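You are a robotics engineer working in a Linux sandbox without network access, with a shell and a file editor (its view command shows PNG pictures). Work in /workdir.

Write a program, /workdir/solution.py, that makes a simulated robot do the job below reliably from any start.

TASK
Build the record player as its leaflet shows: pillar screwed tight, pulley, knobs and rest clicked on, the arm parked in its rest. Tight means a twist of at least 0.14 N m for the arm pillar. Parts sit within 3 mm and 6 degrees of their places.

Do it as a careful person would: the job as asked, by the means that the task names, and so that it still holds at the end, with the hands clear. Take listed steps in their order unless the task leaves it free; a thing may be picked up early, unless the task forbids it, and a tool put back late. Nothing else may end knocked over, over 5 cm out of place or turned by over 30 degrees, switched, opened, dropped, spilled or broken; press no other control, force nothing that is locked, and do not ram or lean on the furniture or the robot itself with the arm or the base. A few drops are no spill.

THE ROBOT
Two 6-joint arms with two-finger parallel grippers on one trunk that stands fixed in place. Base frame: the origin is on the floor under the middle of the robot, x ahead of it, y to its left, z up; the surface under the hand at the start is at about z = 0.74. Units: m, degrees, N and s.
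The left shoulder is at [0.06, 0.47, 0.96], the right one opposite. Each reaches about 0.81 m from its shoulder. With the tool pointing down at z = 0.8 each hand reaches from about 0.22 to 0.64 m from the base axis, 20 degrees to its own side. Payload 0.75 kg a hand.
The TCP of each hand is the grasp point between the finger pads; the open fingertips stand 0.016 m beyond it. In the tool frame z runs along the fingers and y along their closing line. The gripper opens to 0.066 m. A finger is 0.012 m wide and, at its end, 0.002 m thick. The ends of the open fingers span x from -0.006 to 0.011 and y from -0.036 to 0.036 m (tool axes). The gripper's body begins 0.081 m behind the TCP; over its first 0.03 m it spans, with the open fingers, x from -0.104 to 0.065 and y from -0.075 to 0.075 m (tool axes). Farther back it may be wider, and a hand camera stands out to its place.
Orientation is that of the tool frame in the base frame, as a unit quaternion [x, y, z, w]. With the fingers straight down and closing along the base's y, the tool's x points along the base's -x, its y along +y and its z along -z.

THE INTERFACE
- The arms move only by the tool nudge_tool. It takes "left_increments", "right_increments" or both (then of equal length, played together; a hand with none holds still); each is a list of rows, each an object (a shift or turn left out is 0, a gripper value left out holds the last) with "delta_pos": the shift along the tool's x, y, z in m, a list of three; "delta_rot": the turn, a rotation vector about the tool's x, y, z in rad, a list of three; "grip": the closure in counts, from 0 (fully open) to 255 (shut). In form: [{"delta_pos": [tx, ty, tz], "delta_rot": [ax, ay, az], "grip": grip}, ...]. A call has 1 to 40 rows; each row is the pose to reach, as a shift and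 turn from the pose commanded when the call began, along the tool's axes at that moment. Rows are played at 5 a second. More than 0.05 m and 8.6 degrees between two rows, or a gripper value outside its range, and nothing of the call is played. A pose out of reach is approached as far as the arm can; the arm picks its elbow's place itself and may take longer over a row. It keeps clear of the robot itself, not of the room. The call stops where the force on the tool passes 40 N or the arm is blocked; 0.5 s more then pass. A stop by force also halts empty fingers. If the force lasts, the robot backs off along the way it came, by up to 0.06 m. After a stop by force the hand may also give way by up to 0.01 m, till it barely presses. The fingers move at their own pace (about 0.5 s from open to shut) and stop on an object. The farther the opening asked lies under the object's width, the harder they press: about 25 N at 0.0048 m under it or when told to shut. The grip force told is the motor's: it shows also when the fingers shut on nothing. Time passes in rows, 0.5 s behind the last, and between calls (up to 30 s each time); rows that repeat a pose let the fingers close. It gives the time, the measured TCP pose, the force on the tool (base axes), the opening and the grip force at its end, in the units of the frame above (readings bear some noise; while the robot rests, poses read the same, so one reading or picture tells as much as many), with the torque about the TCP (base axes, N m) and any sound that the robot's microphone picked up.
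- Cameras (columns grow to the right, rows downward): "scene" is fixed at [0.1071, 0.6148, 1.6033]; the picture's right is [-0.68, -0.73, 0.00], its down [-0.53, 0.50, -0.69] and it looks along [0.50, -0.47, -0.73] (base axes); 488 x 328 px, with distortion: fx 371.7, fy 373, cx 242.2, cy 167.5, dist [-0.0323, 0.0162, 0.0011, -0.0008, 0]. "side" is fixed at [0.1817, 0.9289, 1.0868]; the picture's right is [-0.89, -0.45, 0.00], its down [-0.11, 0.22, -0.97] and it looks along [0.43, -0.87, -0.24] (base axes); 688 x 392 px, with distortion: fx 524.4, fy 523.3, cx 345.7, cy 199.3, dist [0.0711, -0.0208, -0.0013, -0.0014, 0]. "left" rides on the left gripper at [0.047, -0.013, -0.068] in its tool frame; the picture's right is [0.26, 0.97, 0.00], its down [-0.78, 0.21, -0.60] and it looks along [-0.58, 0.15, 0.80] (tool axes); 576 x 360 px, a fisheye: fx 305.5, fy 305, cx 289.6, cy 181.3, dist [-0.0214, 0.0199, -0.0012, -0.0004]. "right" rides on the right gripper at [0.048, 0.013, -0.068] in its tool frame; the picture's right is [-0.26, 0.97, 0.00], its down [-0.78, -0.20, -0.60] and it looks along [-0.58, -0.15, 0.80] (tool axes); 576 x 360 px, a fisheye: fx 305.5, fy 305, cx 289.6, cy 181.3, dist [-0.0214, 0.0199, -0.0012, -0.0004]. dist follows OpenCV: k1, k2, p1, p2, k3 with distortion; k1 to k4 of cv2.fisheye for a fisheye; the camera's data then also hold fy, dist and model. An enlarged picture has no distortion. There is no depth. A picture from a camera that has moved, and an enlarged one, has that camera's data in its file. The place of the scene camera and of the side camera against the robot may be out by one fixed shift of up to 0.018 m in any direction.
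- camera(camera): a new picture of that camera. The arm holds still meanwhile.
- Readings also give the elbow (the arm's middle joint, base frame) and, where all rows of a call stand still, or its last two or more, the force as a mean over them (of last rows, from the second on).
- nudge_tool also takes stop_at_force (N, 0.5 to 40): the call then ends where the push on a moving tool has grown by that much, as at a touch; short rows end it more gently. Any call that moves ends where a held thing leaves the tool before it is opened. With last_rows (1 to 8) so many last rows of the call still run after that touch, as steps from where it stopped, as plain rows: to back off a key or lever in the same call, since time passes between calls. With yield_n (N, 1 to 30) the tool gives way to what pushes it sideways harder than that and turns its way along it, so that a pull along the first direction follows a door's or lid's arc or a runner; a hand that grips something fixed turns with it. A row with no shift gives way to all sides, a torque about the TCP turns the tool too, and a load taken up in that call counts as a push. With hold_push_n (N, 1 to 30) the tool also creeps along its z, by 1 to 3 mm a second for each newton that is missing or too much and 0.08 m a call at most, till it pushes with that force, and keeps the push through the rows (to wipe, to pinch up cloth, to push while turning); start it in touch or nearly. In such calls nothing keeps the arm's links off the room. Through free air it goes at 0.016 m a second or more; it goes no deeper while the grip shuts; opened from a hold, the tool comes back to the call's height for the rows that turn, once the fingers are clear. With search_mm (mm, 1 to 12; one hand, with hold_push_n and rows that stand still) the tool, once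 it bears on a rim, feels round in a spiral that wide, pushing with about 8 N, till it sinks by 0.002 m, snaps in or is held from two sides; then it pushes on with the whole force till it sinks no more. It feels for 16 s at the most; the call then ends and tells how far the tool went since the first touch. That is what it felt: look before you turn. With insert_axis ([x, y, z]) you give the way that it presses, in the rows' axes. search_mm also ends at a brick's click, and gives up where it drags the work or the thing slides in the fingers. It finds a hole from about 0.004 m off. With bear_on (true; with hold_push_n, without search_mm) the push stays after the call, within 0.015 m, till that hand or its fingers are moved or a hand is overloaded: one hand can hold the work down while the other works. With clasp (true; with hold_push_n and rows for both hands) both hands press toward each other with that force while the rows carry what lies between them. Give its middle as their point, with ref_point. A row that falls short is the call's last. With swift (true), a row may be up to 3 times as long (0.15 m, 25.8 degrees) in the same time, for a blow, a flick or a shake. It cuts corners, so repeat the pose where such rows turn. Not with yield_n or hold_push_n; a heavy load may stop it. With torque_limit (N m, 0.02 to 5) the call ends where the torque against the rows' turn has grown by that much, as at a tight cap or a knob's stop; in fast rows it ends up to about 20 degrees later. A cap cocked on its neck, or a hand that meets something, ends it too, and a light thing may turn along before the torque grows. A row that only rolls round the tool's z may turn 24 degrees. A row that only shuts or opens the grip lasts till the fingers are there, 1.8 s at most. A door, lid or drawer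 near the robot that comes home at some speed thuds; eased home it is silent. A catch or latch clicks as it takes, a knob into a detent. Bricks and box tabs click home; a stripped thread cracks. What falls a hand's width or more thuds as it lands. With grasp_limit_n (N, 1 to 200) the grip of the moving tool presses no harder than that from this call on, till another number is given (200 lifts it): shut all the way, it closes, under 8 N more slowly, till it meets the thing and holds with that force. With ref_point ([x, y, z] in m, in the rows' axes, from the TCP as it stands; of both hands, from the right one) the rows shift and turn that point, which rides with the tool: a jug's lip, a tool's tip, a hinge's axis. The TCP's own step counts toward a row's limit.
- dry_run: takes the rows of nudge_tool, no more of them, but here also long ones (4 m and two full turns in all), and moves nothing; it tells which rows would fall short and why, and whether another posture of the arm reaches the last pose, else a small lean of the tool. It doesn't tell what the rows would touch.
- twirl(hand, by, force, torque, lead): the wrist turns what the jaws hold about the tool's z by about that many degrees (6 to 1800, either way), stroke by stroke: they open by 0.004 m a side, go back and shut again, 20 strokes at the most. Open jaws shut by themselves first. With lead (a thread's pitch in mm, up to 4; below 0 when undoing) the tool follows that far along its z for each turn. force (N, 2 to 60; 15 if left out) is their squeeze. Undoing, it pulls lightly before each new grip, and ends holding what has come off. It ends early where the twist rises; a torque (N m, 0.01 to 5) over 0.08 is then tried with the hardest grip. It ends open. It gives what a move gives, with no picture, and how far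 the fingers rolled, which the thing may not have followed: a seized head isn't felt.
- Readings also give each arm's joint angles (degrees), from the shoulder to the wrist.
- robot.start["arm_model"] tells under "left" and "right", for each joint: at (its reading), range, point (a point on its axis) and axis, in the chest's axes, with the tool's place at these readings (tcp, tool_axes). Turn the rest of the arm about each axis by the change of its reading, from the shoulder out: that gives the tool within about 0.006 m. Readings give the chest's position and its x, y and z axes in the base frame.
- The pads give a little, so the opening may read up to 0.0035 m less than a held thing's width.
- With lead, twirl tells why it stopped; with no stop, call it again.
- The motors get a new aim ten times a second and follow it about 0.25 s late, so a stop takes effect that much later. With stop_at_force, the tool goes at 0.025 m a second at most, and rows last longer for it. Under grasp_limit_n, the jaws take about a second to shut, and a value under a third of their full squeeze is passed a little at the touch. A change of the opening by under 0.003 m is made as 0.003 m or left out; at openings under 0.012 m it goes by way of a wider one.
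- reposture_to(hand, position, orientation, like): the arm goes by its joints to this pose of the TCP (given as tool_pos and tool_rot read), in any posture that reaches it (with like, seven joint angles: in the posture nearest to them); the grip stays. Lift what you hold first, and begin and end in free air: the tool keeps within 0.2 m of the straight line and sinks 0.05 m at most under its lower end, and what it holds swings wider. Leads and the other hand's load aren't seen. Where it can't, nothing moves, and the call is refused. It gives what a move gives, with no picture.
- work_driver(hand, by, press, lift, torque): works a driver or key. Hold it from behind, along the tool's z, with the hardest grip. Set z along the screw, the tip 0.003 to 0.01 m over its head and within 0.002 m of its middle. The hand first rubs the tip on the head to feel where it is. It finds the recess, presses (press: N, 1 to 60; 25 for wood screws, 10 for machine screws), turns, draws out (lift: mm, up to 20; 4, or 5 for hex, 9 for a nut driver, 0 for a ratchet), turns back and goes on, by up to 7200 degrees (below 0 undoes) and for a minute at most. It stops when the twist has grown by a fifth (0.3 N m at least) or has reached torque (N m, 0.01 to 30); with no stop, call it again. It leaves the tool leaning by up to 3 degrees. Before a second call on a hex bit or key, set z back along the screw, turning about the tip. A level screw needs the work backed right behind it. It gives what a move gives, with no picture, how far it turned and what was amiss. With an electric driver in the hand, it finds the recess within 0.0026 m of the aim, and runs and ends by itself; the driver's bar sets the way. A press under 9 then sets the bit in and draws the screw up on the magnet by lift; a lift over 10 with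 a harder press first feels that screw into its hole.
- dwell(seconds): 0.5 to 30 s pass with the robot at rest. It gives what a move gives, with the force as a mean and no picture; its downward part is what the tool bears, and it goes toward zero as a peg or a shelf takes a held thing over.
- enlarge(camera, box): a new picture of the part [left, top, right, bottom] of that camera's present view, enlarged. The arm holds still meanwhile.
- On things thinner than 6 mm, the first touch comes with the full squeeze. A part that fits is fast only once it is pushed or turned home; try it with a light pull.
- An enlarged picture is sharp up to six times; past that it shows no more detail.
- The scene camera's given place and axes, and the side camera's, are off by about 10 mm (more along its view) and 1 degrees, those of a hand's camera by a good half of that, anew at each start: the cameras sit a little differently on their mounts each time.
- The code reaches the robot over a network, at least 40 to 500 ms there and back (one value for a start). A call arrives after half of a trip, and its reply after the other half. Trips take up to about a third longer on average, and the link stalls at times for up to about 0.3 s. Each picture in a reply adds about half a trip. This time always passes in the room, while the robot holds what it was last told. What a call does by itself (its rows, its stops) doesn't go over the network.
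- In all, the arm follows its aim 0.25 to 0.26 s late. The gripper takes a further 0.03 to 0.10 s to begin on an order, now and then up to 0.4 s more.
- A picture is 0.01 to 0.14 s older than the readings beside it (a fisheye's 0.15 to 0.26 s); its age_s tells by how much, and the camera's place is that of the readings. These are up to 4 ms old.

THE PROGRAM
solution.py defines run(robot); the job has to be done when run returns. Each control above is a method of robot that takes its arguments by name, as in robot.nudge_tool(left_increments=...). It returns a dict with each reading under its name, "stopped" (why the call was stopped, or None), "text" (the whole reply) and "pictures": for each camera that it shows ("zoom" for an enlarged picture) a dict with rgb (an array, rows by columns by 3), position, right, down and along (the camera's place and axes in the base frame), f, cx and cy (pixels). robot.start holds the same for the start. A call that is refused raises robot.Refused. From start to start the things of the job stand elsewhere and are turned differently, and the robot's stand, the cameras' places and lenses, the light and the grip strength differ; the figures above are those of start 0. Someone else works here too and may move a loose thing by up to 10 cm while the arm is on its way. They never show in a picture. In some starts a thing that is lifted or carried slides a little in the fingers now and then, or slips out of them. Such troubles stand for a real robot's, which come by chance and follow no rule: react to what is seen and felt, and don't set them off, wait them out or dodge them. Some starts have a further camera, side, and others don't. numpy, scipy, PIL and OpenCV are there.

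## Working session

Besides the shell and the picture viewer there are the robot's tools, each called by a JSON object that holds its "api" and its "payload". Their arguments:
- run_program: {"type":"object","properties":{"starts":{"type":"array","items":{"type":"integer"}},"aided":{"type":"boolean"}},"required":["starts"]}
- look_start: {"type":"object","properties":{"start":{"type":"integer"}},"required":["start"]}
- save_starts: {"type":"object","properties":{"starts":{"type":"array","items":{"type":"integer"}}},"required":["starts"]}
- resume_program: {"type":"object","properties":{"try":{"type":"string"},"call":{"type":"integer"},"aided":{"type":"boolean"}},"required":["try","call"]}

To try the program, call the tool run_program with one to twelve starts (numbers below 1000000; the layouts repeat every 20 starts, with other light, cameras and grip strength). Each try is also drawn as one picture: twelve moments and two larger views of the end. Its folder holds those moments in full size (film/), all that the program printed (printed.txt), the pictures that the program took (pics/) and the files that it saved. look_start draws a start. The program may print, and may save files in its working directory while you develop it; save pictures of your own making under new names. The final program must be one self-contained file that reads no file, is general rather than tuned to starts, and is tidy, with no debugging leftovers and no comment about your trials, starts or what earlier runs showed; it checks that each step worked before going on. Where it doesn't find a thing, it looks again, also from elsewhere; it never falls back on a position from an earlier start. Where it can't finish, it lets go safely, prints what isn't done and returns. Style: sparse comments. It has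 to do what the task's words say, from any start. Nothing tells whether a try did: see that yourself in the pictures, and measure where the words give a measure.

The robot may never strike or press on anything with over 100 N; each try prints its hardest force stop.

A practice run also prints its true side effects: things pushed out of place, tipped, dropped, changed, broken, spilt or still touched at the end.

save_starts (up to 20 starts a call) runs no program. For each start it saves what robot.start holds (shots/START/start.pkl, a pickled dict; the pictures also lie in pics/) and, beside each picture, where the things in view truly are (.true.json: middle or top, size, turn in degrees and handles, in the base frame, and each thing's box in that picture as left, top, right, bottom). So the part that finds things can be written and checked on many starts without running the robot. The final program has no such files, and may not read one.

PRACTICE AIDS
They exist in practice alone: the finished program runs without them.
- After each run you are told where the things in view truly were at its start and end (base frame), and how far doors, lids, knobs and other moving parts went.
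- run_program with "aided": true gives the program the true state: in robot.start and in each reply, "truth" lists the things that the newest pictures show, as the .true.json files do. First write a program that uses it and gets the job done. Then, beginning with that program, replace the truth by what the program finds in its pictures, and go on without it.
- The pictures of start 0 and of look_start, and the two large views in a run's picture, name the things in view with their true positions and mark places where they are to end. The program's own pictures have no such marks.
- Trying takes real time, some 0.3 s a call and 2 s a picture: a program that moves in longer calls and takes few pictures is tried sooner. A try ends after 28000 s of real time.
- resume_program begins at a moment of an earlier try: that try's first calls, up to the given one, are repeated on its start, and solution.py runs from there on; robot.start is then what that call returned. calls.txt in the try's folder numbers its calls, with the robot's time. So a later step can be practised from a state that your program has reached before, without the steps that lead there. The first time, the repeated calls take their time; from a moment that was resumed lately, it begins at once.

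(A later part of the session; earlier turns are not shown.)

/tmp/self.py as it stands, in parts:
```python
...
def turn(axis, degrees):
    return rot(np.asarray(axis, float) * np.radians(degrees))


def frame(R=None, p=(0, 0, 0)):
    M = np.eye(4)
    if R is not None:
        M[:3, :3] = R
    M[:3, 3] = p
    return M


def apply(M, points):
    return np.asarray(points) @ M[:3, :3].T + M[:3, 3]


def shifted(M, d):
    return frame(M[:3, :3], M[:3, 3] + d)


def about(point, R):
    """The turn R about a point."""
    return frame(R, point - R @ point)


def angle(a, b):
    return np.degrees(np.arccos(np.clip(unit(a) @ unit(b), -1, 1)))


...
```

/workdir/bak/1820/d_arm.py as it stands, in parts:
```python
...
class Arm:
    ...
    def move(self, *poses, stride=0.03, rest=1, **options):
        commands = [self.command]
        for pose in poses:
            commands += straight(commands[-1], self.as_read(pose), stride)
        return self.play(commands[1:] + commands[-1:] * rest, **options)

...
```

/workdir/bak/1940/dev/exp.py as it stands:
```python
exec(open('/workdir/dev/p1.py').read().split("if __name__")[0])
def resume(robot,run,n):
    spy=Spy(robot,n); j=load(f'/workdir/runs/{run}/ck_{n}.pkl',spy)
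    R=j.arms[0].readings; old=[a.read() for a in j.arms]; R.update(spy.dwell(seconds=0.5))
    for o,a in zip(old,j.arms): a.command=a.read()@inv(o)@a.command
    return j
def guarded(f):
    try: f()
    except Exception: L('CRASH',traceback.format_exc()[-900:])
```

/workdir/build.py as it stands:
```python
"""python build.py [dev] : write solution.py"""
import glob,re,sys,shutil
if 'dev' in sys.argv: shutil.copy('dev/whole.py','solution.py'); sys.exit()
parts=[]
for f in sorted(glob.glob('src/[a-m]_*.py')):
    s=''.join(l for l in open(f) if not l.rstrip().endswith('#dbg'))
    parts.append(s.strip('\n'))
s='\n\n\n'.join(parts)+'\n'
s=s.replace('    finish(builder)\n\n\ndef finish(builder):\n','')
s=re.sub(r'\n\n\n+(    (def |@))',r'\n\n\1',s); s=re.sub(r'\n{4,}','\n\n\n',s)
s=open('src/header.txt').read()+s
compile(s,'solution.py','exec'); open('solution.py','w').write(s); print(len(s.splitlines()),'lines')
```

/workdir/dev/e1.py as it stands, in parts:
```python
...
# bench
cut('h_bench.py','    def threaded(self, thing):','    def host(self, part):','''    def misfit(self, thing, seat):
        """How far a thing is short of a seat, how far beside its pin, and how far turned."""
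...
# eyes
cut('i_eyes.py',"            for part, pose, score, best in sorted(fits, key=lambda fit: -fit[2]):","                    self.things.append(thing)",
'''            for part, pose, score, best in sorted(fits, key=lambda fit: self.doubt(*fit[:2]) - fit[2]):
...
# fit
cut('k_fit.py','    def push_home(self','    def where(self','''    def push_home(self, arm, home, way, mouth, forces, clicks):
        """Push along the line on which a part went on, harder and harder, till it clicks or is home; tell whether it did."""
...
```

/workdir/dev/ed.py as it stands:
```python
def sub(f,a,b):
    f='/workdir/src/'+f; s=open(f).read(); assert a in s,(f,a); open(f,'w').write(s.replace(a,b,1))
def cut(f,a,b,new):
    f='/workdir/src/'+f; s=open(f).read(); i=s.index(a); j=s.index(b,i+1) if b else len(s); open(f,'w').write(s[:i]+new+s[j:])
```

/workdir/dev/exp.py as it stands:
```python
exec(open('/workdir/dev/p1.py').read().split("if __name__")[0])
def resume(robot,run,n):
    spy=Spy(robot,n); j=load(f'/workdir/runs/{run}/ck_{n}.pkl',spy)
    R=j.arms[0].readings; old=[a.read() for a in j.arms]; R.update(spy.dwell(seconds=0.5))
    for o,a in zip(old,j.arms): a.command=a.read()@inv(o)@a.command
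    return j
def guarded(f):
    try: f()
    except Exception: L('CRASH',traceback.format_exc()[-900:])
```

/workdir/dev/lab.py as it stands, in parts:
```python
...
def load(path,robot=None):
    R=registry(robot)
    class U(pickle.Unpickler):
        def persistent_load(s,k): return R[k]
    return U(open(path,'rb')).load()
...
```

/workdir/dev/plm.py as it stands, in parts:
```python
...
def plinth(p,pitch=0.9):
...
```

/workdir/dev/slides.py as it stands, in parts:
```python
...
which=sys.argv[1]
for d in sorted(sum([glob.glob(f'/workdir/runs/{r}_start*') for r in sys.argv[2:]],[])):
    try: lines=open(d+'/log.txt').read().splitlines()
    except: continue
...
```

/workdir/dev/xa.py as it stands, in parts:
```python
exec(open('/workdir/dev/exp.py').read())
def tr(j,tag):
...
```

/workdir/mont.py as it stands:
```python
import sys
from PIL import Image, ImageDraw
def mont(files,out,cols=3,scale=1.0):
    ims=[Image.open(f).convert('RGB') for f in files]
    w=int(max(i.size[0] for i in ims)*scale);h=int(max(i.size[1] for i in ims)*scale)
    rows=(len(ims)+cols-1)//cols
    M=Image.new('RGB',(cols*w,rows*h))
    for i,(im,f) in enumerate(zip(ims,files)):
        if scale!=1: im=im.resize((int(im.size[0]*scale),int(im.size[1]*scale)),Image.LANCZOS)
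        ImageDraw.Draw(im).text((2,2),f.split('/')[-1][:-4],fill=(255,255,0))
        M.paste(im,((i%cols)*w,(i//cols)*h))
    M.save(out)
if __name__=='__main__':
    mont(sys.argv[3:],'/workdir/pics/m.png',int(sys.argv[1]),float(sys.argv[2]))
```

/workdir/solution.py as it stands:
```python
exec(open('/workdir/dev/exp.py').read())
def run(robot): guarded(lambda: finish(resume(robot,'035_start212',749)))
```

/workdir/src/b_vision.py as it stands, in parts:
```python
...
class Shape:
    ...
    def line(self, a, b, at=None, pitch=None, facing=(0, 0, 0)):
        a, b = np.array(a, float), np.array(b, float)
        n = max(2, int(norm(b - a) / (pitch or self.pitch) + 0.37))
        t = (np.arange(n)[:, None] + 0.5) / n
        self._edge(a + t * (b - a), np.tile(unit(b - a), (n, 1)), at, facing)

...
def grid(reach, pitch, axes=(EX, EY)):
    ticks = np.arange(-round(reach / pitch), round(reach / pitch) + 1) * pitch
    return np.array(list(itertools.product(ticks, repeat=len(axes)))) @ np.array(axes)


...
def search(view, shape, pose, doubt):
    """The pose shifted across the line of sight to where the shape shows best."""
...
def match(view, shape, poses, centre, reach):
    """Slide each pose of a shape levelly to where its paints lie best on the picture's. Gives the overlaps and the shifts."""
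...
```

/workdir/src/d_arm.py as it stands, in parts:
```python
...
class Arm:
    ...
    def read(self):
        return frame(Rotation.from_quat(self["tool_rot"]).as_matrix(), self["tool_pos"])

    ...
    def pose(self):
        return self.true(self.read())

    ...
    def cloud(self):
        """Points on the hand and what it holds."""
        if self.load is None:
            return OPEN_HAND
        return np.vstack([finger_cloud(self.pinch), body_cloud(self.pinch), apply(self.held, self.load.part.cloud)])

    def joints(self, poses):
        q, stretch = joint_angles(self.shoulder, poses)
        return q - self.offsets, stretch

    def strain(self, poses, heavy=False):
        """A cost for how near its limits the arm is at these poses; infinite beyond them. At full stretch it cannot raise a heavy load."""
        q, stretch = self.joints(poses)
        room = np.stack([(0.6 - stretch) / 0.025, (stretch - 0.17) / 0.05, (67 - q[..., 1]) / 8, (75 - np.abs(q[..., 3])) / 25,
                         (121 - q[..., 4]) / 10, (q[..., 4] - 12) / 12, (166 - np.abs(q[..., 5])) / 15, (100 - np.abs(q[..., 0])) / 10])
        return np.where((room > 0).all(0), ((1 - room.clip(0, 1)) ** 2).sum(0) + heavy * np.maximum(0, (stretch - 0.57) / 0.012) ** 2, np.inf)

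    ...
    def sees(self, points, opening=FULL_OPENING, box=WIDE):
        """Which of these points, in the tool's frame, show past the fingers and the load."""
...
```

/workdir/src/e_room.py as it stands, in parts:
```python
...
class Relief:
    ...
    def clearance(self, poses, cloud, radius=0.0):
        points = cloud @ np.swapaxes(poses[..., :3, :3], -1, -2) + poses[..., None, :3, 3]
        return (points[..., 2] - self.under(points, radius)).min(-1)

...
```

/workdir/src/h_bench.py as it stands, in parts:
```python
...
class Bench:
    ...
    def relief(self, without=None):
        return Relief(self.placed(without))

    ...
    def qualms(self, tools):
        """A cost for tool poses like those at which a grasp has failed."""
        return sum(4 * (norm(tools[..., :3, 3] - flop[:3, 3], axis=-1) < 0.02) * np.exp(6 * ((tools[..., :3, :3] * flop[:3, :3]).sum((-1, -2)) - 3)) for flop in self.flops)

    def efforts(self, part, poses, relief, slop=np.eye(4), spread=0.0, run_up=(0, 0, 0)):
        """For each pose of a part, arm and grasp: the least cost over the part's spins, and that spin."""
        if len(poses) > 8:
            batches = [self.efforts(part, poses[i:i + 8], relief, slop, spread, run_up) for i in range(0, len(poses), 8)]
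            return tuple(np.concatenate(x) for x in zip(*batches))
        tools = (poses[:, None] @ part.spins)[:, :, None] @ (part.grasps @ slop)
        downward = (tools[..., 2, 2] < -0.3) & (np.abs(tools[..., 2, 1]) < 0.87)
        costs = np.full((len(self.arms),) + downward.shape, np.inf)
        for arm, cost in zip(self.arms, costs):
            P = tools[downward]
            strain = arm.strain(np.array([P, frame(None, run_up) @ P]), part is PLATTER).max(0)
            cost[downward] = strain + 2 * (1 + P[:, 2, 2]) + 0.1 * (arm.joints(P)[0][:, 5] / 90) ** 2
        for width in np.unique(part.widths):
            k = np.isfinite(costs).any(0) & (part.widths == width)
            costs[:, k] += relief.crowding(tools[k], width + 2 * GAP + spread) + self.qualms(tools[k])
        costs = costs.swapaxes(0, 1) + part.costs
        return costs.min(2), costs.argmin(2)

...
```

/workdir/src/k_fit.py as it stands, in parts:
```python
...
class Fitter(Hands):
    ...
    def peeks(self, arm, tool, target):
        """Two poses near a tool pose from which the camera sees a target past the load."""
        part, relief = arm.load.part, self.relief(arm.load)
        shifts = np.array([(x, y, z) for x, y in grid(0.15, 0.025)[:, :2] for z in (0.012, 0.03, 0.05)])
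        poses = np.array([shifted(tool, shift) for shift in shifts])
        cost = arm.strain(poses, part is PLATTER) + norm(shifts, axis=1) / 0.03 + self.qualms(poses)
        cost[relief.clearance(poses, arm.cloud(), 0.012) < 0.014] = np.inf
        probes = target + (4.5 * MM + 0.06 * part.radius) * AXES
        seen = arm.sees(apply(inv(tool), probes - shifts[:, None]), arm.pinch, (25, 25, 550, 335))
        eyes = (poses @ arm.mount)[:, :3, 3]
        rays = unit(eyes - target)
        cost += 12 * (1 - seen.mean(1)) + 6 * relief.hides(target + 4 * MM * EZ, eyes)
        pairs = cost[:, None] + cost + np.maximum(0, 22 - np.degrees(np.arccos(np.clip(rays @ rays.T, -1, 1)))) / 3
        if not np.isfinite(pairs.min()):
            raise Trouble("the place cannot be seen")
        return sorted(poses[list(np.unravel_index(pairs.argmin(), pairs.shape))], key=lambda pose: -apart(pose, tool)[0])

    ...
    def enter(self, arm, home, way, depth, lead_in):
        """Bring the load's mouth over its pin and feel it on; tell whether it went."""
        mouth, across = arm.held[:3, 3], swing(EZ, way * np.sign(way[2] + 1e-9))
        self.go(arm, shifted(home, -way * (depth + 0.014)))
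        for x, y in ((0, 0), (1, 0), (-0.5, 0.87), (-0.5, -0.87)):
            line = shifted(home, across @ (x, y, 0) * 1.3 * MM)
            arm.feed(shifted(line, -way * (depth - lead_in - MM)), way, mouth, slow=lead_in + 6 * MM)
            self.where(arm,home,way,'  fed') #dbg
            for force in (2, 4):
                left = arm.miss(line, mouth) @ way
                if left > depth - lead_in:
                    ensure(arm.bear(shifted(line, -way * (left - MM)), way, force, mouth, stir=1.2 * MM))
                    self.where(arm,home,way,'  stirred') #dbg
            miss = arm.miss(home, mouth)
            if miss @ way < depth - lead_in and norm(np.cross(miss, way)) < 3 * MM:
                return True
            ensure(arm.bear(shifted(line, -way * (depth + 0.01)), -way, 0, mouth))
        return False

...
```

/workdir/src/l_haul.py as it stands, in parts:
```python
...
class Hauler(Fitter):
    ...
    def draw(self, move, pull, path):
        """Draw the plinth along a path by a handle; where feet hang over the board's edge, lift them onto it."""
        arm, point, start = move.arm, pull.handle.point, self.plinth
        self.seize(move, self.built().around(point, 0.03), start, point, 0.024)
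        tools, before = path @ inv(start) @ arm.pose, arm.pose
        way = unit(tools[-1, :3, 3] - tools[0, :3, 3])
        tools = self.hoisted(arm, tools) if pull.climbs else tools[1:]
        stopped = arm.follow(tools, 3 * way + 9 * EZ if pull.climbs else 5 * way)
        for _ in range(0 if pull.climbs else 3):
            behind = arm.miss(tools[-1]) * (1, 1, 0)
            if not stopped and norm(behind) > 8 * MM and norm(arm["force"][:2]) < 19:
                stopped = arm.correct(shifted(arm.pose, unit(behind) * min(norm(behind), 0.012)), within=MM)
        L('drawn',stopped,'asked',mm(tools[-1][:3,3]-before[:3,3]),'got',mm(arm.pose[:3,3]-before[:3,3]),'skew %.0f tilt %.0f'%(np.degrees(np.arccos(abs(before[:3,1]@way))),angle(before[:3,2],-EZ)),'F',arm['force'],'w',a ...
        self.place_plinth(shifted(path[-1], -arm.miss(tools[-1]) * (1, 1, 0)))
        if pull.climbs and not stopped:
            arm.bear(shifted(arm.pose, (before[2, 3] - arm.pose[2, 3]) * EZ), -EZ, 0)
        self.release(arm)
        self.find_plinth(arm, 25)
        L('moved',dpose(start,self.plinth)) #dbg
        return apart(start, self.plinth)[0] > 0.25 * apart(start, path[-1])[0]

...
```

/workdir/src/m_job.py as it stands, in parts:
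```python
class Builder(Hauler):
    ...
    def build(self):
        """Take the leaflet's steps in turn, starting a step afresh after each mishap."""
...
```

View /workdir/pics/m.png

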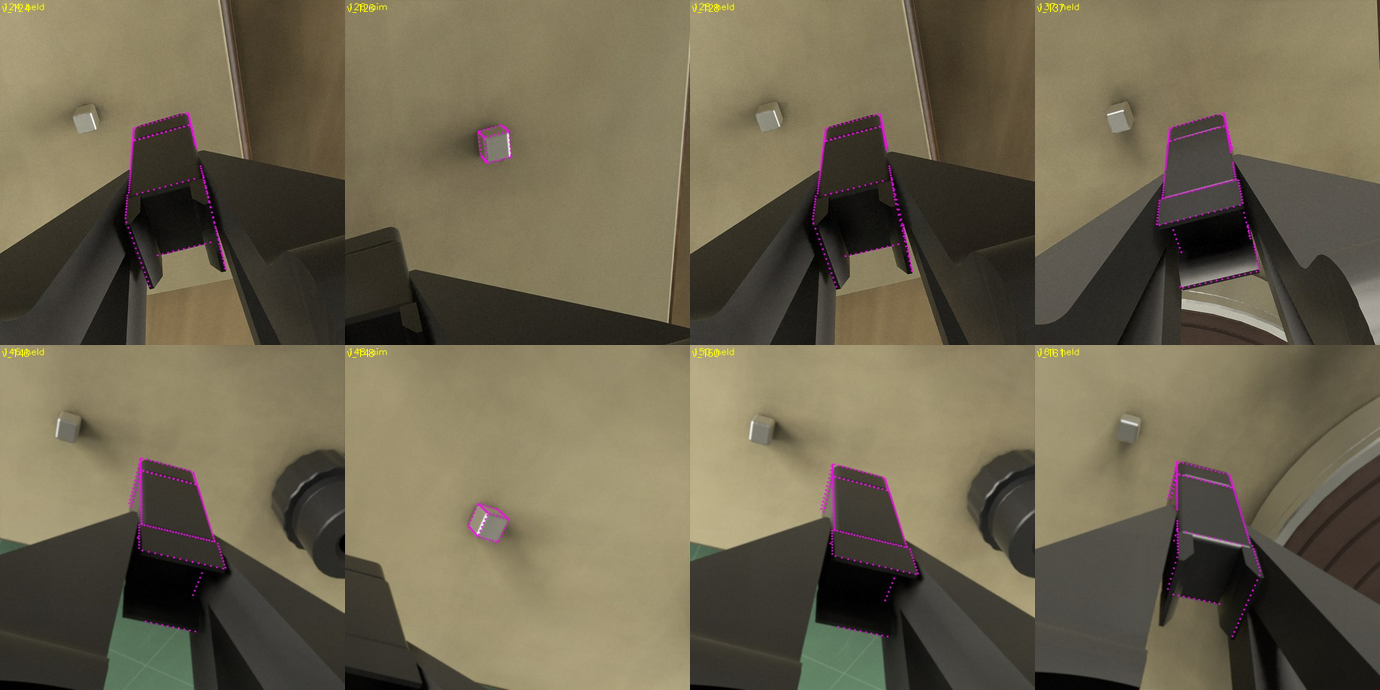

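```bash
cd /workdir; cat > dev/q30.py <<'EOF'
exec(open('/workdir/dev/exp.py').read())
import re
which=sys.argv[1]
for d in sorted(sum([glob.glob(f'/workdir/runs/{r}_start*') for r in sys.argv[2:]],[])):
    try: lines=open(d+'/log.txt').read().splitlines()
    except: continue
    part='';fed=[];last=None;n=None
    for k,l in enumerate(lines):
        if l.startswith('plan '): part=l[5:]; fed=[]; st=0
        if not part.startswith(which): continue
        if l.startswith('  fed'): fed.append(l); st=0
        if l.startswith('  stirred'): st+=1
        if l.startswith('== CK entered'):
            n=int(l.split()[4]); j=load(f'{d}/ck_{n}.pkl',None) if 0 else None
            class Rb: pass
            j=load(f'{d}/ck_{n}.pkl',Rb()); a=j.active
            P=[x for x in lines[k+1:k+12] if x.startswith('  push')]
            if not P: continue
            m=re.search(r'left (\S+) +side \[(.*?)\]',P[min(2,len(P)-1)]); s=np.array([float(x) for x in m[2].split()])
            print(d[-12:].replace('_start','_'),a.side[0],'feds',len(fed),'stirs',st,'left',m[1],'side in tool',(s@a.pose[:3,:3]).round(1)[:2],'tilt %.0f'%angle(a.pose[:3,2],-EZ),'mouth',mm(a.held[:3,3]),'close %.0f'%angle(a.held[:3,0],EY))
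EOF
python dev/q30.py "arm rest" 031 032 034 035 2>&1 | tail -32
```

```text
031_140 r feds 1 stirs 2 left 2.3 side in tool [-0.4 -0. ] tilt 6 mouth [ 5.6 -0.8 37.2] close 2
031_141 r feds 1 stirs 2 left 2.0 side in tool [-0.   0.1] tilt 1 mouth [ 1.4 -0.9 36.4] close 179
031_148 r feds 3 stirs 2 left 3.0 side in tool [ 0.9 -0.1] tilt 7 mouth [ 4.8  0.4 37.2] close 2
031_149 l feds 1 stirs 0 left 1.8 side in tool [0.2 0.2] tilt 25 mouth [14.6 -0.3 35.3] close 93
031_158 r feds 1 stirs 2 left 1.8 side in tool [-0.2  0. ] tilt 2 mouth [ 6.6 -0.4 36. ] close 91
031_159 r feds 1 stirs 1 left 1.0 side in tool [-0.5  0.2] tilt 2 mouth [ 4.   0.3 34. ] close 1
032_145 r feds 1 stirs 2 left 0.5 side in tool [ 1.5 -0.6] tilt 18 mouth [ 9.7  0.1 35.6] close 90
032_150 r feds 1 stirs 1 left 1.5 side in tool [ 0.4 -0.3] tilt 2 mouth [ 4.  -0.7 38.1] close 2
032_151 l feds 1 stirs 2 left 1.7 side in tool [-0.5  0.3] tilt 2 mouth [ 2.4  0.1 35. ] close 1
032_152 r feds 3 stirs 2 left 2.3 side in tool [-0.3 -1.5] tilt 2 mouth [ 2.2  0.4 37.6] close 179
032_163 r feds 5 stirs 1 left -0.4 side in tool [-0.2  0.4] tilt 1 mouth [ 1.5  0.4 35.6] close 180
032_177 r feds 1 stirs 2 left 0.2 side in tool [ 0.3 -0.3] tilt 1 mouth [ 3.1  0.9 36.5] close 178
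032_178 r feds 3 stirs 1 left 1.8 side in tool [ 0.1 -0.6] tilt 1 mouth [ 4.4  0.5 38.3] close 89
034_181 r feds 1 stirs 1 left 0.8 side in tool [ 0.3 -0.2] tilt 2 mouth [ 3.2 -0.5 37.5] close 0
034_184 r feds 5 stirs 1 left 1.4 side in tool [-0.9 -0.3] tilt 2 mouth [ 4.4  0.6 37.9] close 1
034_185 r feds 1 stirs 2 left 3.0 side in tool [-0.8 -0.3] tilt 18 mouth [11.8  0.4 38. ] close 89
034_186 l feds 1 stirs 2 left 0.7 side in tool [0.1 0.2] tilt 7 mouth [ 7.1 -0.3 36.2] close 180
034_187 r feds 3 stirs 1 left 0.8 side in tool [0.2 0.1] tilt 1 mouth [ 3.   0.4 38. ] close 179
034_188 r feds 1 stirs 1 left 1.0 side in tool [0.4 0.1] tilt 7 mouth [ 7.1 -0.3 38.4] close 179
034_189 l feds 1 stirs 2 left 2.2 side in tool [-0.6 -0.1] tilt 24 mouth [13.7  0.4 35.9] close 90
034_191 l feds 1 stirs 0 left -0.1 side in tool [0.6 0.1] tilt 26 mouth [-11.9   0.1  34.6] close 1
034_191 l feds 2 stirs 2 left -0.3 side in tool [ 0.7 -0.1] tilt 1 mouth [ 3.6 -0.3 37.2] close 1
035_192 r feds 7 stirs 2 left 1.6 side in tool [ 0.5 -0.5] tilt 2 mouth [ 2.1 -0.5 36.6] close 1
035_193 r feds 1 stirs 1 left -0.2 side in tool [ 0.3 -0.6] tilt 2 mouth [ 3.1  0.2 36.4] close 90
035_197 r feds 5 stirs 1 left 0.5 side in tool [0.5 0.5] tilt 3 mouth [ 1.3  0.4 38. ] close 90
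035_198 r feds 4 stirs 2 left 0.1 side in tool [-0.  -1.1] tilt 1 mouth [ 4.2  0.8 38. ] close 91
035_199 r feds 4 stirs 2 left 3.1 side in tool [ 0.2 -0.2] tilt 2 mouth [ 4.1  0.  38.8] close 0
035_212 r feds 6 stirs 2 left 0.3 side in tool [ 1.  -0.5] tilt 1 mouth [ 2.1 -0.  38.2] close 180
035_217 r feds 1 stirs 1 left 1.1 side in tool [ 0.6 -0.2] tilt 3 mouth [ 3.5  0.  37.6] close 1
035_219 r feds 1 stirs 0 left 0.5 side in tool [ 0.6 -0.2] tilt 1 mouth [ 2.9 -0.1 38.2] close 90
```

```bash
cd /workdir; R=runs/035_start217; Q=runs/034_start184; python mont.py 4 0.55 $R/v_097.jpg $R/v_098.jpg $R/v_099.jpg $R/v_102.jpg $Q/v_072.jpg $Q/v_073.jpg $Q/v_076.jpg $Q/v_077.jpg; for d in runs/03[245]_start*; do echo -n "${d: -3}:"; awk '/^plan /{p=($2=="platter")} p&&/^aim met/{printf " %s",$3} p&&/^  fed/{printf " f"}' $d/log.txt; echo -n "; "; done
```

```text
145: 0.73 f; 150: 0.70 f; 151: 0.76 f; 152: 0.71 f; 161:; 163: 0.63 f; 177: 0.74 f; 178: 0.81 f; 181: 0.78 f; 184: 0.45 0.50 f f f f 0.75 f; 185: 0.79 f; 186: 0.70 f; 187: 0.46 0.56 f; 188: 0.83 f; 189: 0.82 f; 191: 0.65 f; 192: 0.72 f; 193: 0.55 f; 197: 0.73 f; 198: 0.81 f; 199: 0.76 f; 212: 0.60 f; 217: 0.25 0.00 0.65 f; 219: 0.53 f; 
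```

View /workdir/pics/m.png

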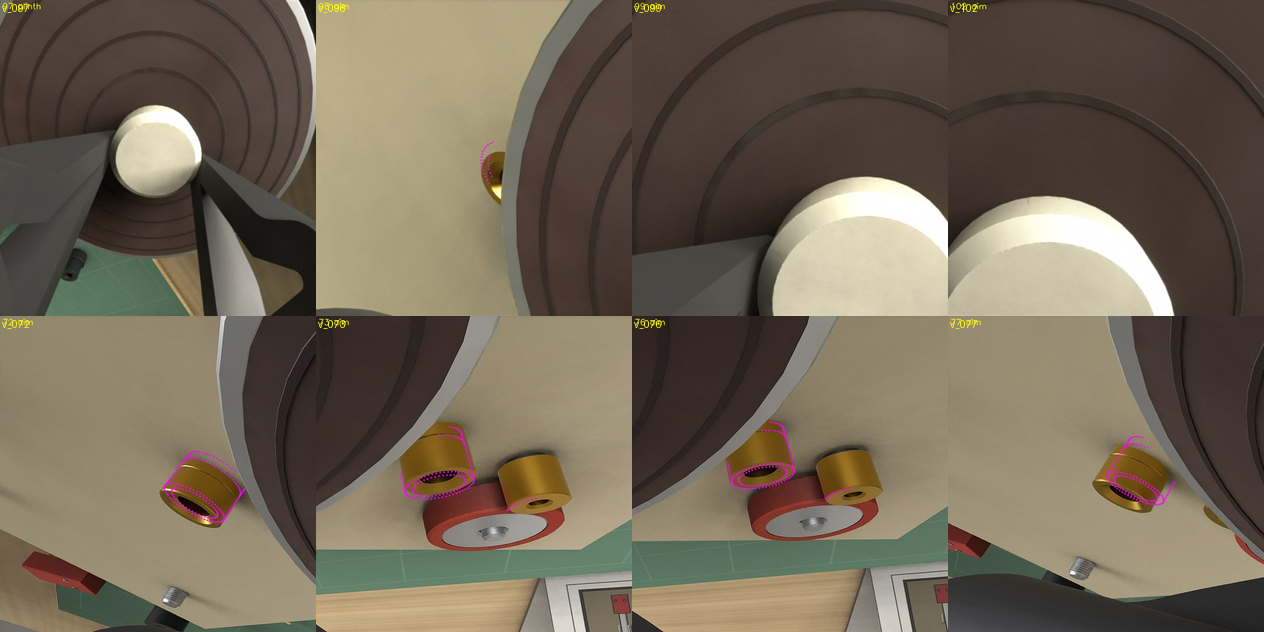

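```bash
cd /workdir; cat > dev/q31.py <<'EOF'
exec(open('/workdir/dev/exp.py').read())
class Rb: pass
j=load('/workdir/runs/035_start217/ck_504.pkl',Rb()); arm=j.active; part=PLATTER; j.flops=[]
print('plinth',j.plinth[:3,3],'q',arm.joints(arm.pose)[0].round())
host=j.plinth
seats=part.seats[0]@part.spins
for seat in seats[::2]:
    mouth=seat[:3,3]-part.way*part.depth
    tool=host@frame(seat[:3,:3],mouth)@inv(arm.held); target=apply(host,mouth)
    s=arm.strain(tool,True)
    if not np.isfinite(s): continue
    P=j.peeks(arm,tool,target)
    probes = target + (4.5 * MM + 0.06 * part.radius) * AXES
    print('strain %.1f'%s,'q',arm.joints(tool)[0].round(),'tilt %.0f'%angle(tool[:3,2],-EZ),[(mm(p[:3,3]-tool[:3,3]).round(),arm.sees(apply(inv(p),probes),arm.pinch,(25,25,550,335)).mean().round(1)) for p in P])
EOF
python dev/q31.py 2>&1 | sed -E 's/array|np.float64//g; s/ +/ /g' | cut -c1-170; python - <<'EOF'
import re
t=open('/workdir/runs/035_start217/texts.txt').read().split('--- ')
for b in t:
    n=b.split()[0] if b else ''
    if n.isdigit() and 505<=int(n)<=517 and 'nudge' in b.split('\n')[0]:
        print(n,re.search(r'left_joint angles: (.*)',b)[1],re.search(r'left_tool_pos: (.*)',b)[1])
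EOF
```

```text
plinth [ 0.412 -0.016 0.791] q [ -23. 54. 49. -7. 67. -154.]
strain 4.1 q [-55. 58. 36. -9. 86. -56.] tilt 5 [(([-25., 150., 30.]), (1.0)), (([-25., 125., 30.]), (1.0))]
strain 0.4 q [-54. 53. 47. -10. 77. -84.] tilt 6 [(([-75., 125., 30.]), (1.0)), (([-75., 100., 30.]), (1.0))]
strain 0.0 q [ -55. 48. 55. -10. 69. -114.] tilt 7 [(([-50., -25., 30.]), (0.0)), (([ 0., 25., 12.]), (0.0))]
strain 0.0 q [ -56. 45. 61. -7. 64. -146.] tilt 7 [(([100., 75., 12.]), (1.0)), (([100., 50., 12.]), (1.0))]
strain 0.0 q [-59. 45. 61. 1. 64. 148.] tilt 9 [(([ 75., 125., 12.]), (1.0)), (([ 0., 125., 30.]), (1.0))]
strain 0.0 q [-60. 48. 56. 3. 70. 117.] tilt 9 [(([ 0., 150., 12.]), (1.0)), (([-75., 100., 12.]), (1.0))]
strain 0.4 q [-60. 52. 47. 4. 77. 87.] tilt 8 [(([-75., 100., 12.]), (1.0)), (([ 75., 100., 12.]), (1.0))]
strain 3.8 q [-60. 58. 36. 3. 86. 59.] tilt 8 [(([ 25., 150., 12.]), (1.0)), (([ 75., 100., 12.]), (1.0))]
505 [56.8, 26.1, 0.0, 89.4, 10.4, 58.5, 100.1] [0.2965, 0.0531, 0.8782]
508 [52.6, 44.1, 0.0, 61.0, 10.1, 70.2, 97.4] [0.3726, 0.0065, 0.8591]
512 [50.6, 47.3, 0.0, 50.7, 10.3, 76.7, 95.8] [0.3994, 0.0025, 0.8822]
515 [55.2, 41.4, 0.0, 65.8, 10.5, 67.3, 99.0] [0.3457, -0.0006, 0.8605]
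```

```bash
cd /workdir; cat > /tmp/e.py <<'EOF'
import sys; sys.path.insert(0,'/workdir/dev')
from ed import *
cut('k_fit.py','''        shifts = np.array([(x, y, z) for x, y in grid(0.15''','''        eyes = (poses @ arm.mount)''','''        moves = np.array([(x, y, z, yaw) for x, y in grid(0.15, 0.025)[:, :2] for z in (0.012, 0.03, 0.05) for yaw in (0, -40, 40)])
        poses = np.array([shifted(about(target, turn(EZ, move[3])) @ tool, move[:3]) for move in moves])
        cost = arm.strain(poses, part is PLATTER) + norm(moves[:, :3], axis=1) / 0.03 + np.abs(moves[:, 3]) / 8 + self.qualms(poses)
        cost[relief.clearance(poses, arm.cloud(), 0.012) < 0.014] = np.inf
        probes = target + (4.5 * MM + 0.06 * part.radius) * AXES
        seen = arm.sees((probes - poses[:, None, :3, 3]) @ poses[:, :3, :3], arm.pinch, (25, 25, 550, 335))
''')
sub('k_fit.py','cost += 12 * (1 - seen.mean(1)) + 6','cost += 12 * (1 - seen.mean(1)) + 15 * ~seen.any(1) + 6')
sub('k_fit.py','(x, y, 0) * 1.3 * MM','(x, y, 0) * 0.9 * MM')
sub('k_fit.py','norm(np.cross(miss, way)) < 3 * MM','norm(np.cross(miss, way)) < 4.5 * MM')
sub('h_bench.py','frame(None, run_up) @ P]), part is PLATTER)','frame(None, run_up) @ P]), part in (PLATTER, WEIGHT))')
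sub('d_arm.py','At full stretch it cannot raise a heavy load."""','At full stretch it is too weak for heavy work."""')
EOF
python /tmp/e.py; time python dev/q31.py 2>&1 | sed -E 's/array|np.float64//g; s/ +/ /g' | cut -c1-170; python build.py dev
```

```text
plinth [ 0.412 -0.016 0.791] q [ -23. 54. 49. -7. 67. -154.]
strain 4.1 q [-55. 58. 36. -9. 86. -56.] tilt 5 [(([-25., 125., 30.]), (1.0)), (([74., 97., 12.]), (1.0))]
strain 0.4 q [-54. 53. 47. -10. 77. -84.] tilt 6 [(([-75., 100., 30.]), (1.0)), (([ 1., 121., 12.]), (1.0))]
strain 0.0 q [ -55. 48. 55. -10. 69. -114.] tilt 7 [(([-47., 97., 12.]), (1.0)), (([71., 75., 12.]), (1.0))]
strain 0.0 q [ -56. 45. 61. -7. 64. -146.] tilt 7 [(([100., 75., 12.]), (1.0)), (([100., 50., 12.]), (1.0))]
strain 0.0 q [-59. 45. 61. 1. 64. 148.] tilt 9 [(([ 75., 125., 12.]), (1.0)), (([ 0., 125., 30.]), (1.0))]
strain 0.0 q [-60. 48. 56. 3. 70. 117.] tilt 9 [(([ 0., 150., 12.]), (1.0)), (([-75., 100., 12.]), (1.0))]
strain 0.4 q [-60. 52. 47. 4. 77. 87.] tilt 8 [(([-75., 100., 12.]), (1.0)), (([ 75., 100., 12.]), (1.0))]
strain 3.8 q [-60. 58. 36. 3. 86. 59.] tilt 8 [(([ 25., 150., 12.]), (1.0)), (([ 75., 100., 12.]), (1.0))]
real	0m3.664s
user	0m4.441s
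sys	0m0.208s
```

```bash
cd /workdir; grep -n "def wrap" -A3 src/a_geom.py; for f in src/*.py; do awk -v f=$(basename $f .py) 'length($0)>140 && $0 !~ /#dbg$/ {print f":"NR":"$0}' $f; done | cut -c1-215
```

```text
65:def wrap(degrees):
66-    return (degrees + 180) % 360 - 180
67-
68-
b_vision:67:            odds = {name: np.exp(-((hues[..., 0] - a) ** 2 + (hues[..., 1] - b) ** 2) / (2 * s * s)) / s for name, (a, b, s) in HUES.items()}
b_vision:71:            maps.update(cream=maps["cream"] + maps["grey"] * glare, black=maps["grey"] * dark, pale=maps["grey"] * (1 - dark), open=np.ones_like(dark))
b_vision:281:    """Fit a shape's edges to the pictures', straying from the anchor by about doubt (m, degrees). Gives the pose and the share of edges met.
b_vision:285:    prior = np.r_[np.broadcast_to(doubt[0], 3), np.radians(np.broadcast_to(doubt[1], 3)), np.repeat(scales, 2) * (0.6 * MM if len(views) > 1 else 1e-6)] ** -2.0
b_vision:327:    return refine(views, shape, pose, np.clip(np.array((2.6, 2.2, 1.8, 1.4, 1.1, 0.9, 0.7)) * MM / pixel, (5, 4.5, 4, 3, 3, 2.5, 2), 14), (doubt, degrees))
b_vision:334:    fits = [settle(views, shape, start, doubt / 3, degrees) for start in (pose, shifted(pose, crossing(views, seen, expected, doubt / 3) - expected))]
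c_shapes:41:    for x, y, a, b, height in ((270, 76, 15, 15, 14), (270, 0, 14, 3.6, 19), (191, -30, 2.6, 2.6, 6), (338, 31, 2, 12, 3), (362, 31, 2, 12, 3)):
c_shapes:172:    roots = [(x, side * (half + y), z) for side in (1, -1) for z, xs, ys in ((-26, (-16, 0, 16), (4, 19)), (-40, (-21, 2, 25), (5, 23)), (-57, (-27, 0, 26), (7, 24))) for x in xs for y in ys]
c_shapes:174:             ((-104, -85, -66, -45), (-30, -15, 0, 15, 30), (-95,)), ((-104,), (-30, 0, 30), (-115, -135)), ((-35, 0, 35), (-30, 0, 30), (-140, -180, -220))]
d_arm:25:    M[..., :3, 3] = shoulder + UPPER_ARM * (waist @ spin(1, q[..., 1] + ELBOW_SET))[..., 2] + FOREARM * forearm[..., 2] + HAND * M[..., :3, 2]
d_arm:40:    wrist = np.degrees([np.arctan2(s * Q[..., 1, 2], s * Q[..., 0, 2]), s * np.arccos(np.clip(Q[..., 2, 2], -1, 1)), np.arctan2(s * Q[..., 2, 1], -s * Q[..., 2, 0])])
d_arm:120:        return np.where((room > 0).all(0), ((1 - room.clip(0, 1)) ** 2).sum(0) + heavy * np.maximum(0, (stretch - 0.57) / 0.012) ** 2, np.inf)
d_arm:240:        solids = [(s, np.eye(4)) for s in finger_solids(opening)] + ([(s, self.held) for s in self.load.part.shape.solids] if self.load else [])
f_calib:25:    view._paints = {**paints, "open": cv2.add(paints["green"], paints["wood"]), **dict.fromkeys(("grey", "red", "brass"), 0 * paints["green"])}
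f_calib:78:    x = least_squares(misfit, np.concatenate([np.zeros(6)] + [np.r_[arm.offsets, arm.seat_error] for arm in seats]), x_scale="jac", max_nfev=25).x
g_parts:34:                                   for spun in spins(60 if self.radius > 0.05 and not self.round else 1 if self.round and abs(R[2, 2]) > 0.99 else 24)])
g_parts:44:        return min(solid.gap(fingers).min() for solid in self.shape.solids) > -0.3 * MM and apply(inv(grasp), self.cloud)[:, 2].min() > -0.06
g_parts:55:    return [g for z, bite, cost, pitch in ((8, 4, 0, 7.5), (9, 2, 0.5, 7.5), (3, 3, 0.8, 15), (11, 3, 0.8, 15)) for g in pinches((0, 0, z), EX, 13.8, bite, cost=cost, pitch=pitch)]
g_parts:59:    return pinches((0, 0, 25), EX, 22.1, 6, TIP * EZ) + pinches((0, 0, 26), EX, 22.1, 3, cost=0.4) + pinches((0, 0, 6.5), EX, 27, 3, cost=2, pitch=15)
g_parts:64:    return [g for closing, (z, bite, cost) in across for g in pinches((0, 0, z), closing, 13.5, bite, cost=cost)] + pinches((0, 0, 23), EZ, 46, 3, cost=3)
g_parts:84:TONE_ARM = Part("tone arm", tone_arm_shape(), "grey", tone_arm_grasps(), 1, (turn(EX, 4) @ ON_FLANK, turn(EX, 4) @ ON_FLANK.T, turn(EX, 9), turn(EX, 3) @ turn(EY, 180)),
g_parts:86:WEIGHT = Part("balance weight", weight_shape(), "brass", pinches((0, 0, 9), EX, 23.3), 24, (UPRIGHT, ON_SIDE), [shifted(ALONG_Y, (0, 11, 9.2))], 28.6, -EY, TONE_ARM)
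h_bench:55:        misfits = [self.misfit(thing, seat) for seat in part.seats if part is not TONE_ARM and (part.host is None or self.fitted(part.host))]
h_bench:75:        return [(shape, pose) for shape, pose in fixed if pose is not None] + [(t.part.shape, t.pose) for t in self.things if t is not without]
h_bench:87:        return sum(4 * (norm(tools[..., :3, 3] - flop[:3, 3], axis=-1) < 0.02) * np.exp(6 * ((tools[..., :3, :3] * flop[:3, :3]).sum((-1, -2)) - 3)) for flop in self.flops)
h_bench:139:        return costs.min(0), part.spins[np.take_along_axis(spun, k[None], 0)[0]] @ part.grasps @ slops[k], part.widths + 2 * GAP + 0.4 * MM * askew[k]
h_bench:162:        move = Move(self.arms[i], approaches[i, g], openings[i, g], part.grasps[g], part.widths[g], poses[k] @ part.spins[spun[k, i, g]], k < goals)
i_eyes:158:        count, labels, stats, centres = cv2.connectedComponentsWithStats(cv2.morphologyEx(np.uint8(maps[paint] > 127), cv2.MORPH_OPEN, np.ones((3, 3))))
i_eyes:185:            patches = sorted((patch for view in views for patch in self.patches(self.screen(view), paint, relief)), key=lambda patch: -patch[0])
i_eyes:219:        cost = arm.strain(poses) + 20 * (rays[:, 2] - 0.85) ** 2 + (yaw / 150) ** 2 + 3 * relief.hides(point, eyes) + 25 * norm(eyes - point, axis=1)
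j_hands:82:        cost = arm.strain(tools, thing.part is PLATTER) + relief.crowding(tools, arm.pinch + 2 * GAP) + 2 * norm(tools[:, :3, 3] - arm.pose[:3, 3], axis=1)
k_fit:112:        thing.pose = self.seize(Move(arm, grasps[g], 0, grasps[g], 0, thing.pose, True), part.shape, thing.pose, part.middle, part.radius, thing)
k_fit:175:                seat = seat @ frame(turn(EZ, self.strokes(arm, axis, shifted(axis @ inv(arm.held), 7 * MM * EZ), self.relief(thing))[0] - 10))
l_haul:3:WORKPLACES = np.array([[seat[:3, 3], seat[:3, 3] + part.run_up + (part.host is not None) * part.middle] for seat, (part, _) in zip(SEATS, STEPS)])
l_haul:7:    ((*KNOB_SHAFTS[1], 0), 6, 3, False, 0.8), ((*STUD, 0), 8, 5, False, 0.6), ((*PEG, 0), 6, 6, False, 2), ((*BEARING, 26), 38.2, 4, True, 0.6))]
l_haul:45:        bearers = {thing.part: self.arms.index(self.nearest_arm(thing.middle)) for thing in self.loose() if thing.part is PLATTER or thing in self.stuck}
l_haul:65:        edges = [(0.215, y, 0) for y in np.arange(-0.6, 0.6, 0.03)] + [apply(self.board, (x, 0.195, 0)) for x in np.arange(-0.51, -0.08, 0.03)]
l_haul:85:                    yield Pull(gain[way, end], handle, poses[way, :end + 1], [thing for thing in loose if touched[thing][way, end]], climbs[way, min(end, 7)])
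l_haul:110:        cost += 4 * (1 + grasps[:, 2, 2]) + 4 * (1 - (tools[0, :, :3, 1] @ way) ** 2) + self.relief().crowding(frame(None, 2 * MM * EZ) @ tools[0], opening)
l_haul:123:        """The fingertips' path a little higher up, with the hand leaning so that the shoulder, which is weak at long reach, need not rise."""
```

```bash
cd /workdir; cat > dev/wrapper.py <<'EOF'
"""Wrap long lines without changing the syntax tree."""
import io,re,tokenize,ast,textwrap
LIMIT=120
def marks(s):
    """per line: tokens with (string, start col, end col, stack of open bracket cols before the token)"""
    out={}; stack=[]
    for t in tokenize.generate_tokens(io.StringIO(s).readline):
        if t.type in (tokenize.NEWLINE,tokenize.NL,tokenize.INDENT,tokenize.DEDENT,tokenize.ENDMARKER): continue
        if t.string in ')]}' and t.type==tokenize.OP: stack=stack[:-1]
        out.setdefault(t.start[0]-1,[]).append((t.string,t.start[1],t.end[1],tuple(stack)))
        if t.string in '([{' and t.type==tokenize.OP: stack=stack+[t.start[1]]
    return out
FEE={'for':0,'if':0.6,'else':0.7,'or':0.3,'and':0.4,'+':1.2,'-':1.3,'&':1.2,'<':1.1,'>':1.1,'*':2,'/':2,'@':2.2}
def split(line,toks):
    ind=len(line)-len(line.lstrip()); best=None
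    def offer(cost,a,b,pad):
        nonlocal best
        over=max(0,len(a)-LIMIT)*5+max(0,pad+len(b)-LIMIT)*0.08+2*(pad+len(b)>LIMIT)
        c=cost+over+0.012*abs(len(a)-max(pad+len(b),0.75*LIMIT))+2*(len(b)<14)
        if len(a.strip())>8 and pad+len(b)<len(line) and (best is None or c<best[0]): best=(c,[a,' '*pad+b])
    head=re.match(r'\s*(return |[\w.\[\], :]+? [-+*]?= )',line) if not toks[0][3] else None
    ends=line.rstrip().endswith(':') or toks[-1][3] or toks[-1][0] in ',([{'
    for k in range(1,len(toks)):
        s,a,b,st=toks[k]; prev=toks[k-1]
        spaced=line[a-1]==' '
        fee=0.8 if prev[0]==',' else FEE.get(s) if spaced and line[b:b+1]==' ' else None
        if fee is None or not spaced: continue
        if st: offer(fee+2.5*(len(st)-max(1,len(toks[0][3]))),line[:a].rstrip(),line[a:],st[-1]+1)
        elif head and not ends and a>head.end(): offer(fee-0.6,line[:head.end()]+'('+line[head.end():a].rstrip(),line[a:]+')',head.end()+1)
    return best and best[1]
def wrap(s):
    tree=ast.dump(ast.parse(s)); skip=set()
    while True:
        lines=s.split('\n'); M=marks(s)
        todo=[i for i,l in enumerate(lines) if len(l)>LIMIT and l not in skip]
        if not todo: break
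        for i in reversed(todo):
            if i not in M or M[i][0][0].startswith('"""'): skip.add(lines[i]); continue
            new=split(lines[i],M[i])
            if new: lines[i:i+1]=new
            else: skip.add(lines[i])
        s='\n'.join(lines)
    assert ast.dump(ast.parse(s))==tree
    def doc(m):
        if max(map(len,m[0].split('\n')))<=LIMIT: return m[0]
        return '\n'.join(textwrap.wrap(' '.join(m[0].split()),LIMIT,initial_indent=m[1],subsequent_indent=m[1]))
    return re.sub(r'^( +)""".*?"""$',doc,s,flags=re.S|re.M)
EOF
python - <<'EOF'
import sys; sys.path.insert(0,'/workdir/dev')
from ed import *
sub('a_geom.py','''def wrap(degrees):
    return (degrees + 180) % 360 - 180
''','''def wrap(degrees): #dbg
    return (degrees + 180) % 360 - 180 #dbg
''')
sub('i_eyes.py','''        count, labels, stats, centres = cv2.connectedComponentsWithStats(cv2.morphologyEx(np.uint8(maps[paint] > 127), cv2.MORPH_OPEN, np.ones((3, 3))))
''','''        mask = cv2.morphologyEx(np.uint8(maps[paint] > 127), cv2.MORPH_OPEN, np.ones((3, 3)))
        stats, centres = cv2.connectedComponentsWithStats(mask)[2:]
''')
s=open('/workdir/build.py').read()
s=s.replace("s=open('src/header.txt').read()+s\n","sys.path.insert(0,'dev'); import wrapper\ns=wrapper.wrap(open('src/header.txt').read()+s)\n")
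open('/workdir/build.py','w').write(s)
EOF
python build.py; awk 'length($0)>120{print NR": "$0}' solution.py | cut -c1-170; sed -n '/^class Hauler/,/def best_pulls/p' solution.py | sed -n 28,85p; python build.py dev
```

```text
2357 lines
184:                                                                                                             3e4).astype(np.int32))
1654:                                      - 0.52) < 0.33 and abs(place[1]) < 0.75 and place[2] < PLATE + 0.03 and around > 0.3:
        own arm."""
        far, cost = np.maximum(*(self.distances(poses, WORKPLACES[:, k]) for k in (0, 1))), 0
        close = np.maximum(0, (0.29 - poses[..., 0, :3] @ WORKPLACES[:, 0].T - poses[..., 0, 3:]) / 0.025) ** 2
        bearers = {thing.part: self.arms.index(self.nearest_arm(thing.middle))
                   for thing in self.loose() if thing.part is PLATTER or thing in self.stuck}
        for k, (part, _) in list(enumerate(STEPS))[index:]:
            near = far[bearers[part], ..., k] - 0.02 * (part is PLATTER) if part in bearers else far[..., k].min(0)
            own = np.maximum(0, (near - 0.56) / 0.014 if part is PILLAR else (near - 0.61) / 0.028) ** 2 + close[..., k]
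            cost = cost + (8 * np.sqrt(own + 4) - 16 if k == index else 1.5 * np.sqrt(own + 4) - 3)
        return cost

    def footing(self, poses, handle):
        """Along paths of the plinth: a cost for standing over the board's edge, and whether feet have had to climb
        it."""
        places = np.vstack([FEET, np.zeros(3)]) @ np.swapaxes(poses[..., :3, :3], -1, -2) + poses[..., None, :3, 3]
        off = (np.abs(apply(inv(self.board), places)[..., :2]) - (0.43, 0.165)).max(-1)
        feet, farthest = off[..., :4], np.maximum.accumulate(off[..., :4], 1)
        climbing = np.maximum.accumulate((farthest > 0.008) & (feet < np.minimum(0.014, farthest - 0.003)), 1)
        lifted = (unit(FEET) @ handle.point > 0.045) & (not handle.fitted)
        teeters = np.maximum(0, 1 - np.abs(off[..., 4]) / 0.04)
        return 2.5 * (feet.max(-1) > -0.008) + 3 * teeters + np.where(climbing, np.where(lifted, 2, np.inf),
                                                                      0).max(-1), climbing.any(-1)

    def pulls(self, start, index):
        """The best straight pulls by each handle in each direction; gain is what one saves less what it costs."""
        loose = [thing for thing in self.loose()
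                 if np.abs(flat(self.plinth, thing.middle[None]) / (0.125, 0.095)).max() > 1]
        edges = [(0.215, y, 0) for y in np.arange(-0.6, 0.6, 0.03)] + [apply(self.board, (x, 0.195, 0))
                                                                       for x in np.arange(-0.51, -0.08, 0.03)]
        fixed = [apply(self.board, solid.corners[::2]) for solid in BOARD.solids[1:]] + [np.array(edges)]
        obstacles = [(None, points) for points in fixed] + [(thing, apply(thing.pose, thing.part.cloud[::7]))
                                                            for thing in loose]
        for handle in HANDLES:
            if self.done(handle.step) != handle.fitted:
                continue
            poses, touched = self.slides(start, handle.point), {}
            cost, climbs = self.footing(poses, handle)
            cost += self.hardship(poses, index)
            for thing, points in obstacles:
                gap = norm(np.maximum(np.abs(flat(poses, points)) - (0.125, 0.095), 0), axis=-1).min(-1)
                hit = touched[thing] = np.maximum.accumulate(gap < np.minimum(gap[:, :1] - 0.002, 0.018), 1)
                crowds = 0 if thing is None else np.maximum(0, 1 - gap / 0.035) * (40 if thing in self.stuck else 2)
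                cost += np.where(hit, np.inf if thing is None or thing in self.stuck else 5, crowds)
            reach = self.distances(poses, handle.point[None])[..., 0].min(0)
            strain = np.maximum(0, np.maximum.accumulate(reach, 1) - 0.62) / np.where(climbs, 0.028, 0.04)
            toll = np.where(strain < 2.5, strain ** 2, np.inf)
            gain = cost[0, 0] - cost - toll - handle.cost - 0.15 * np.arange(poses.shape[1])
            for way, end in {(way, end + least) for least in (2, 4)
                             for way, end in enumerate(gain[:, least:].argmax(1))}:
                if np.isfinite(gain[way, end]):
                    yield Pull(gain[way, end], handle, poses[way, :end + 1],
                               [thing for thing in loose if touched[thing][way, end]], climbs[way, min(end, 7)])

    def best_pulls(self, index):
```

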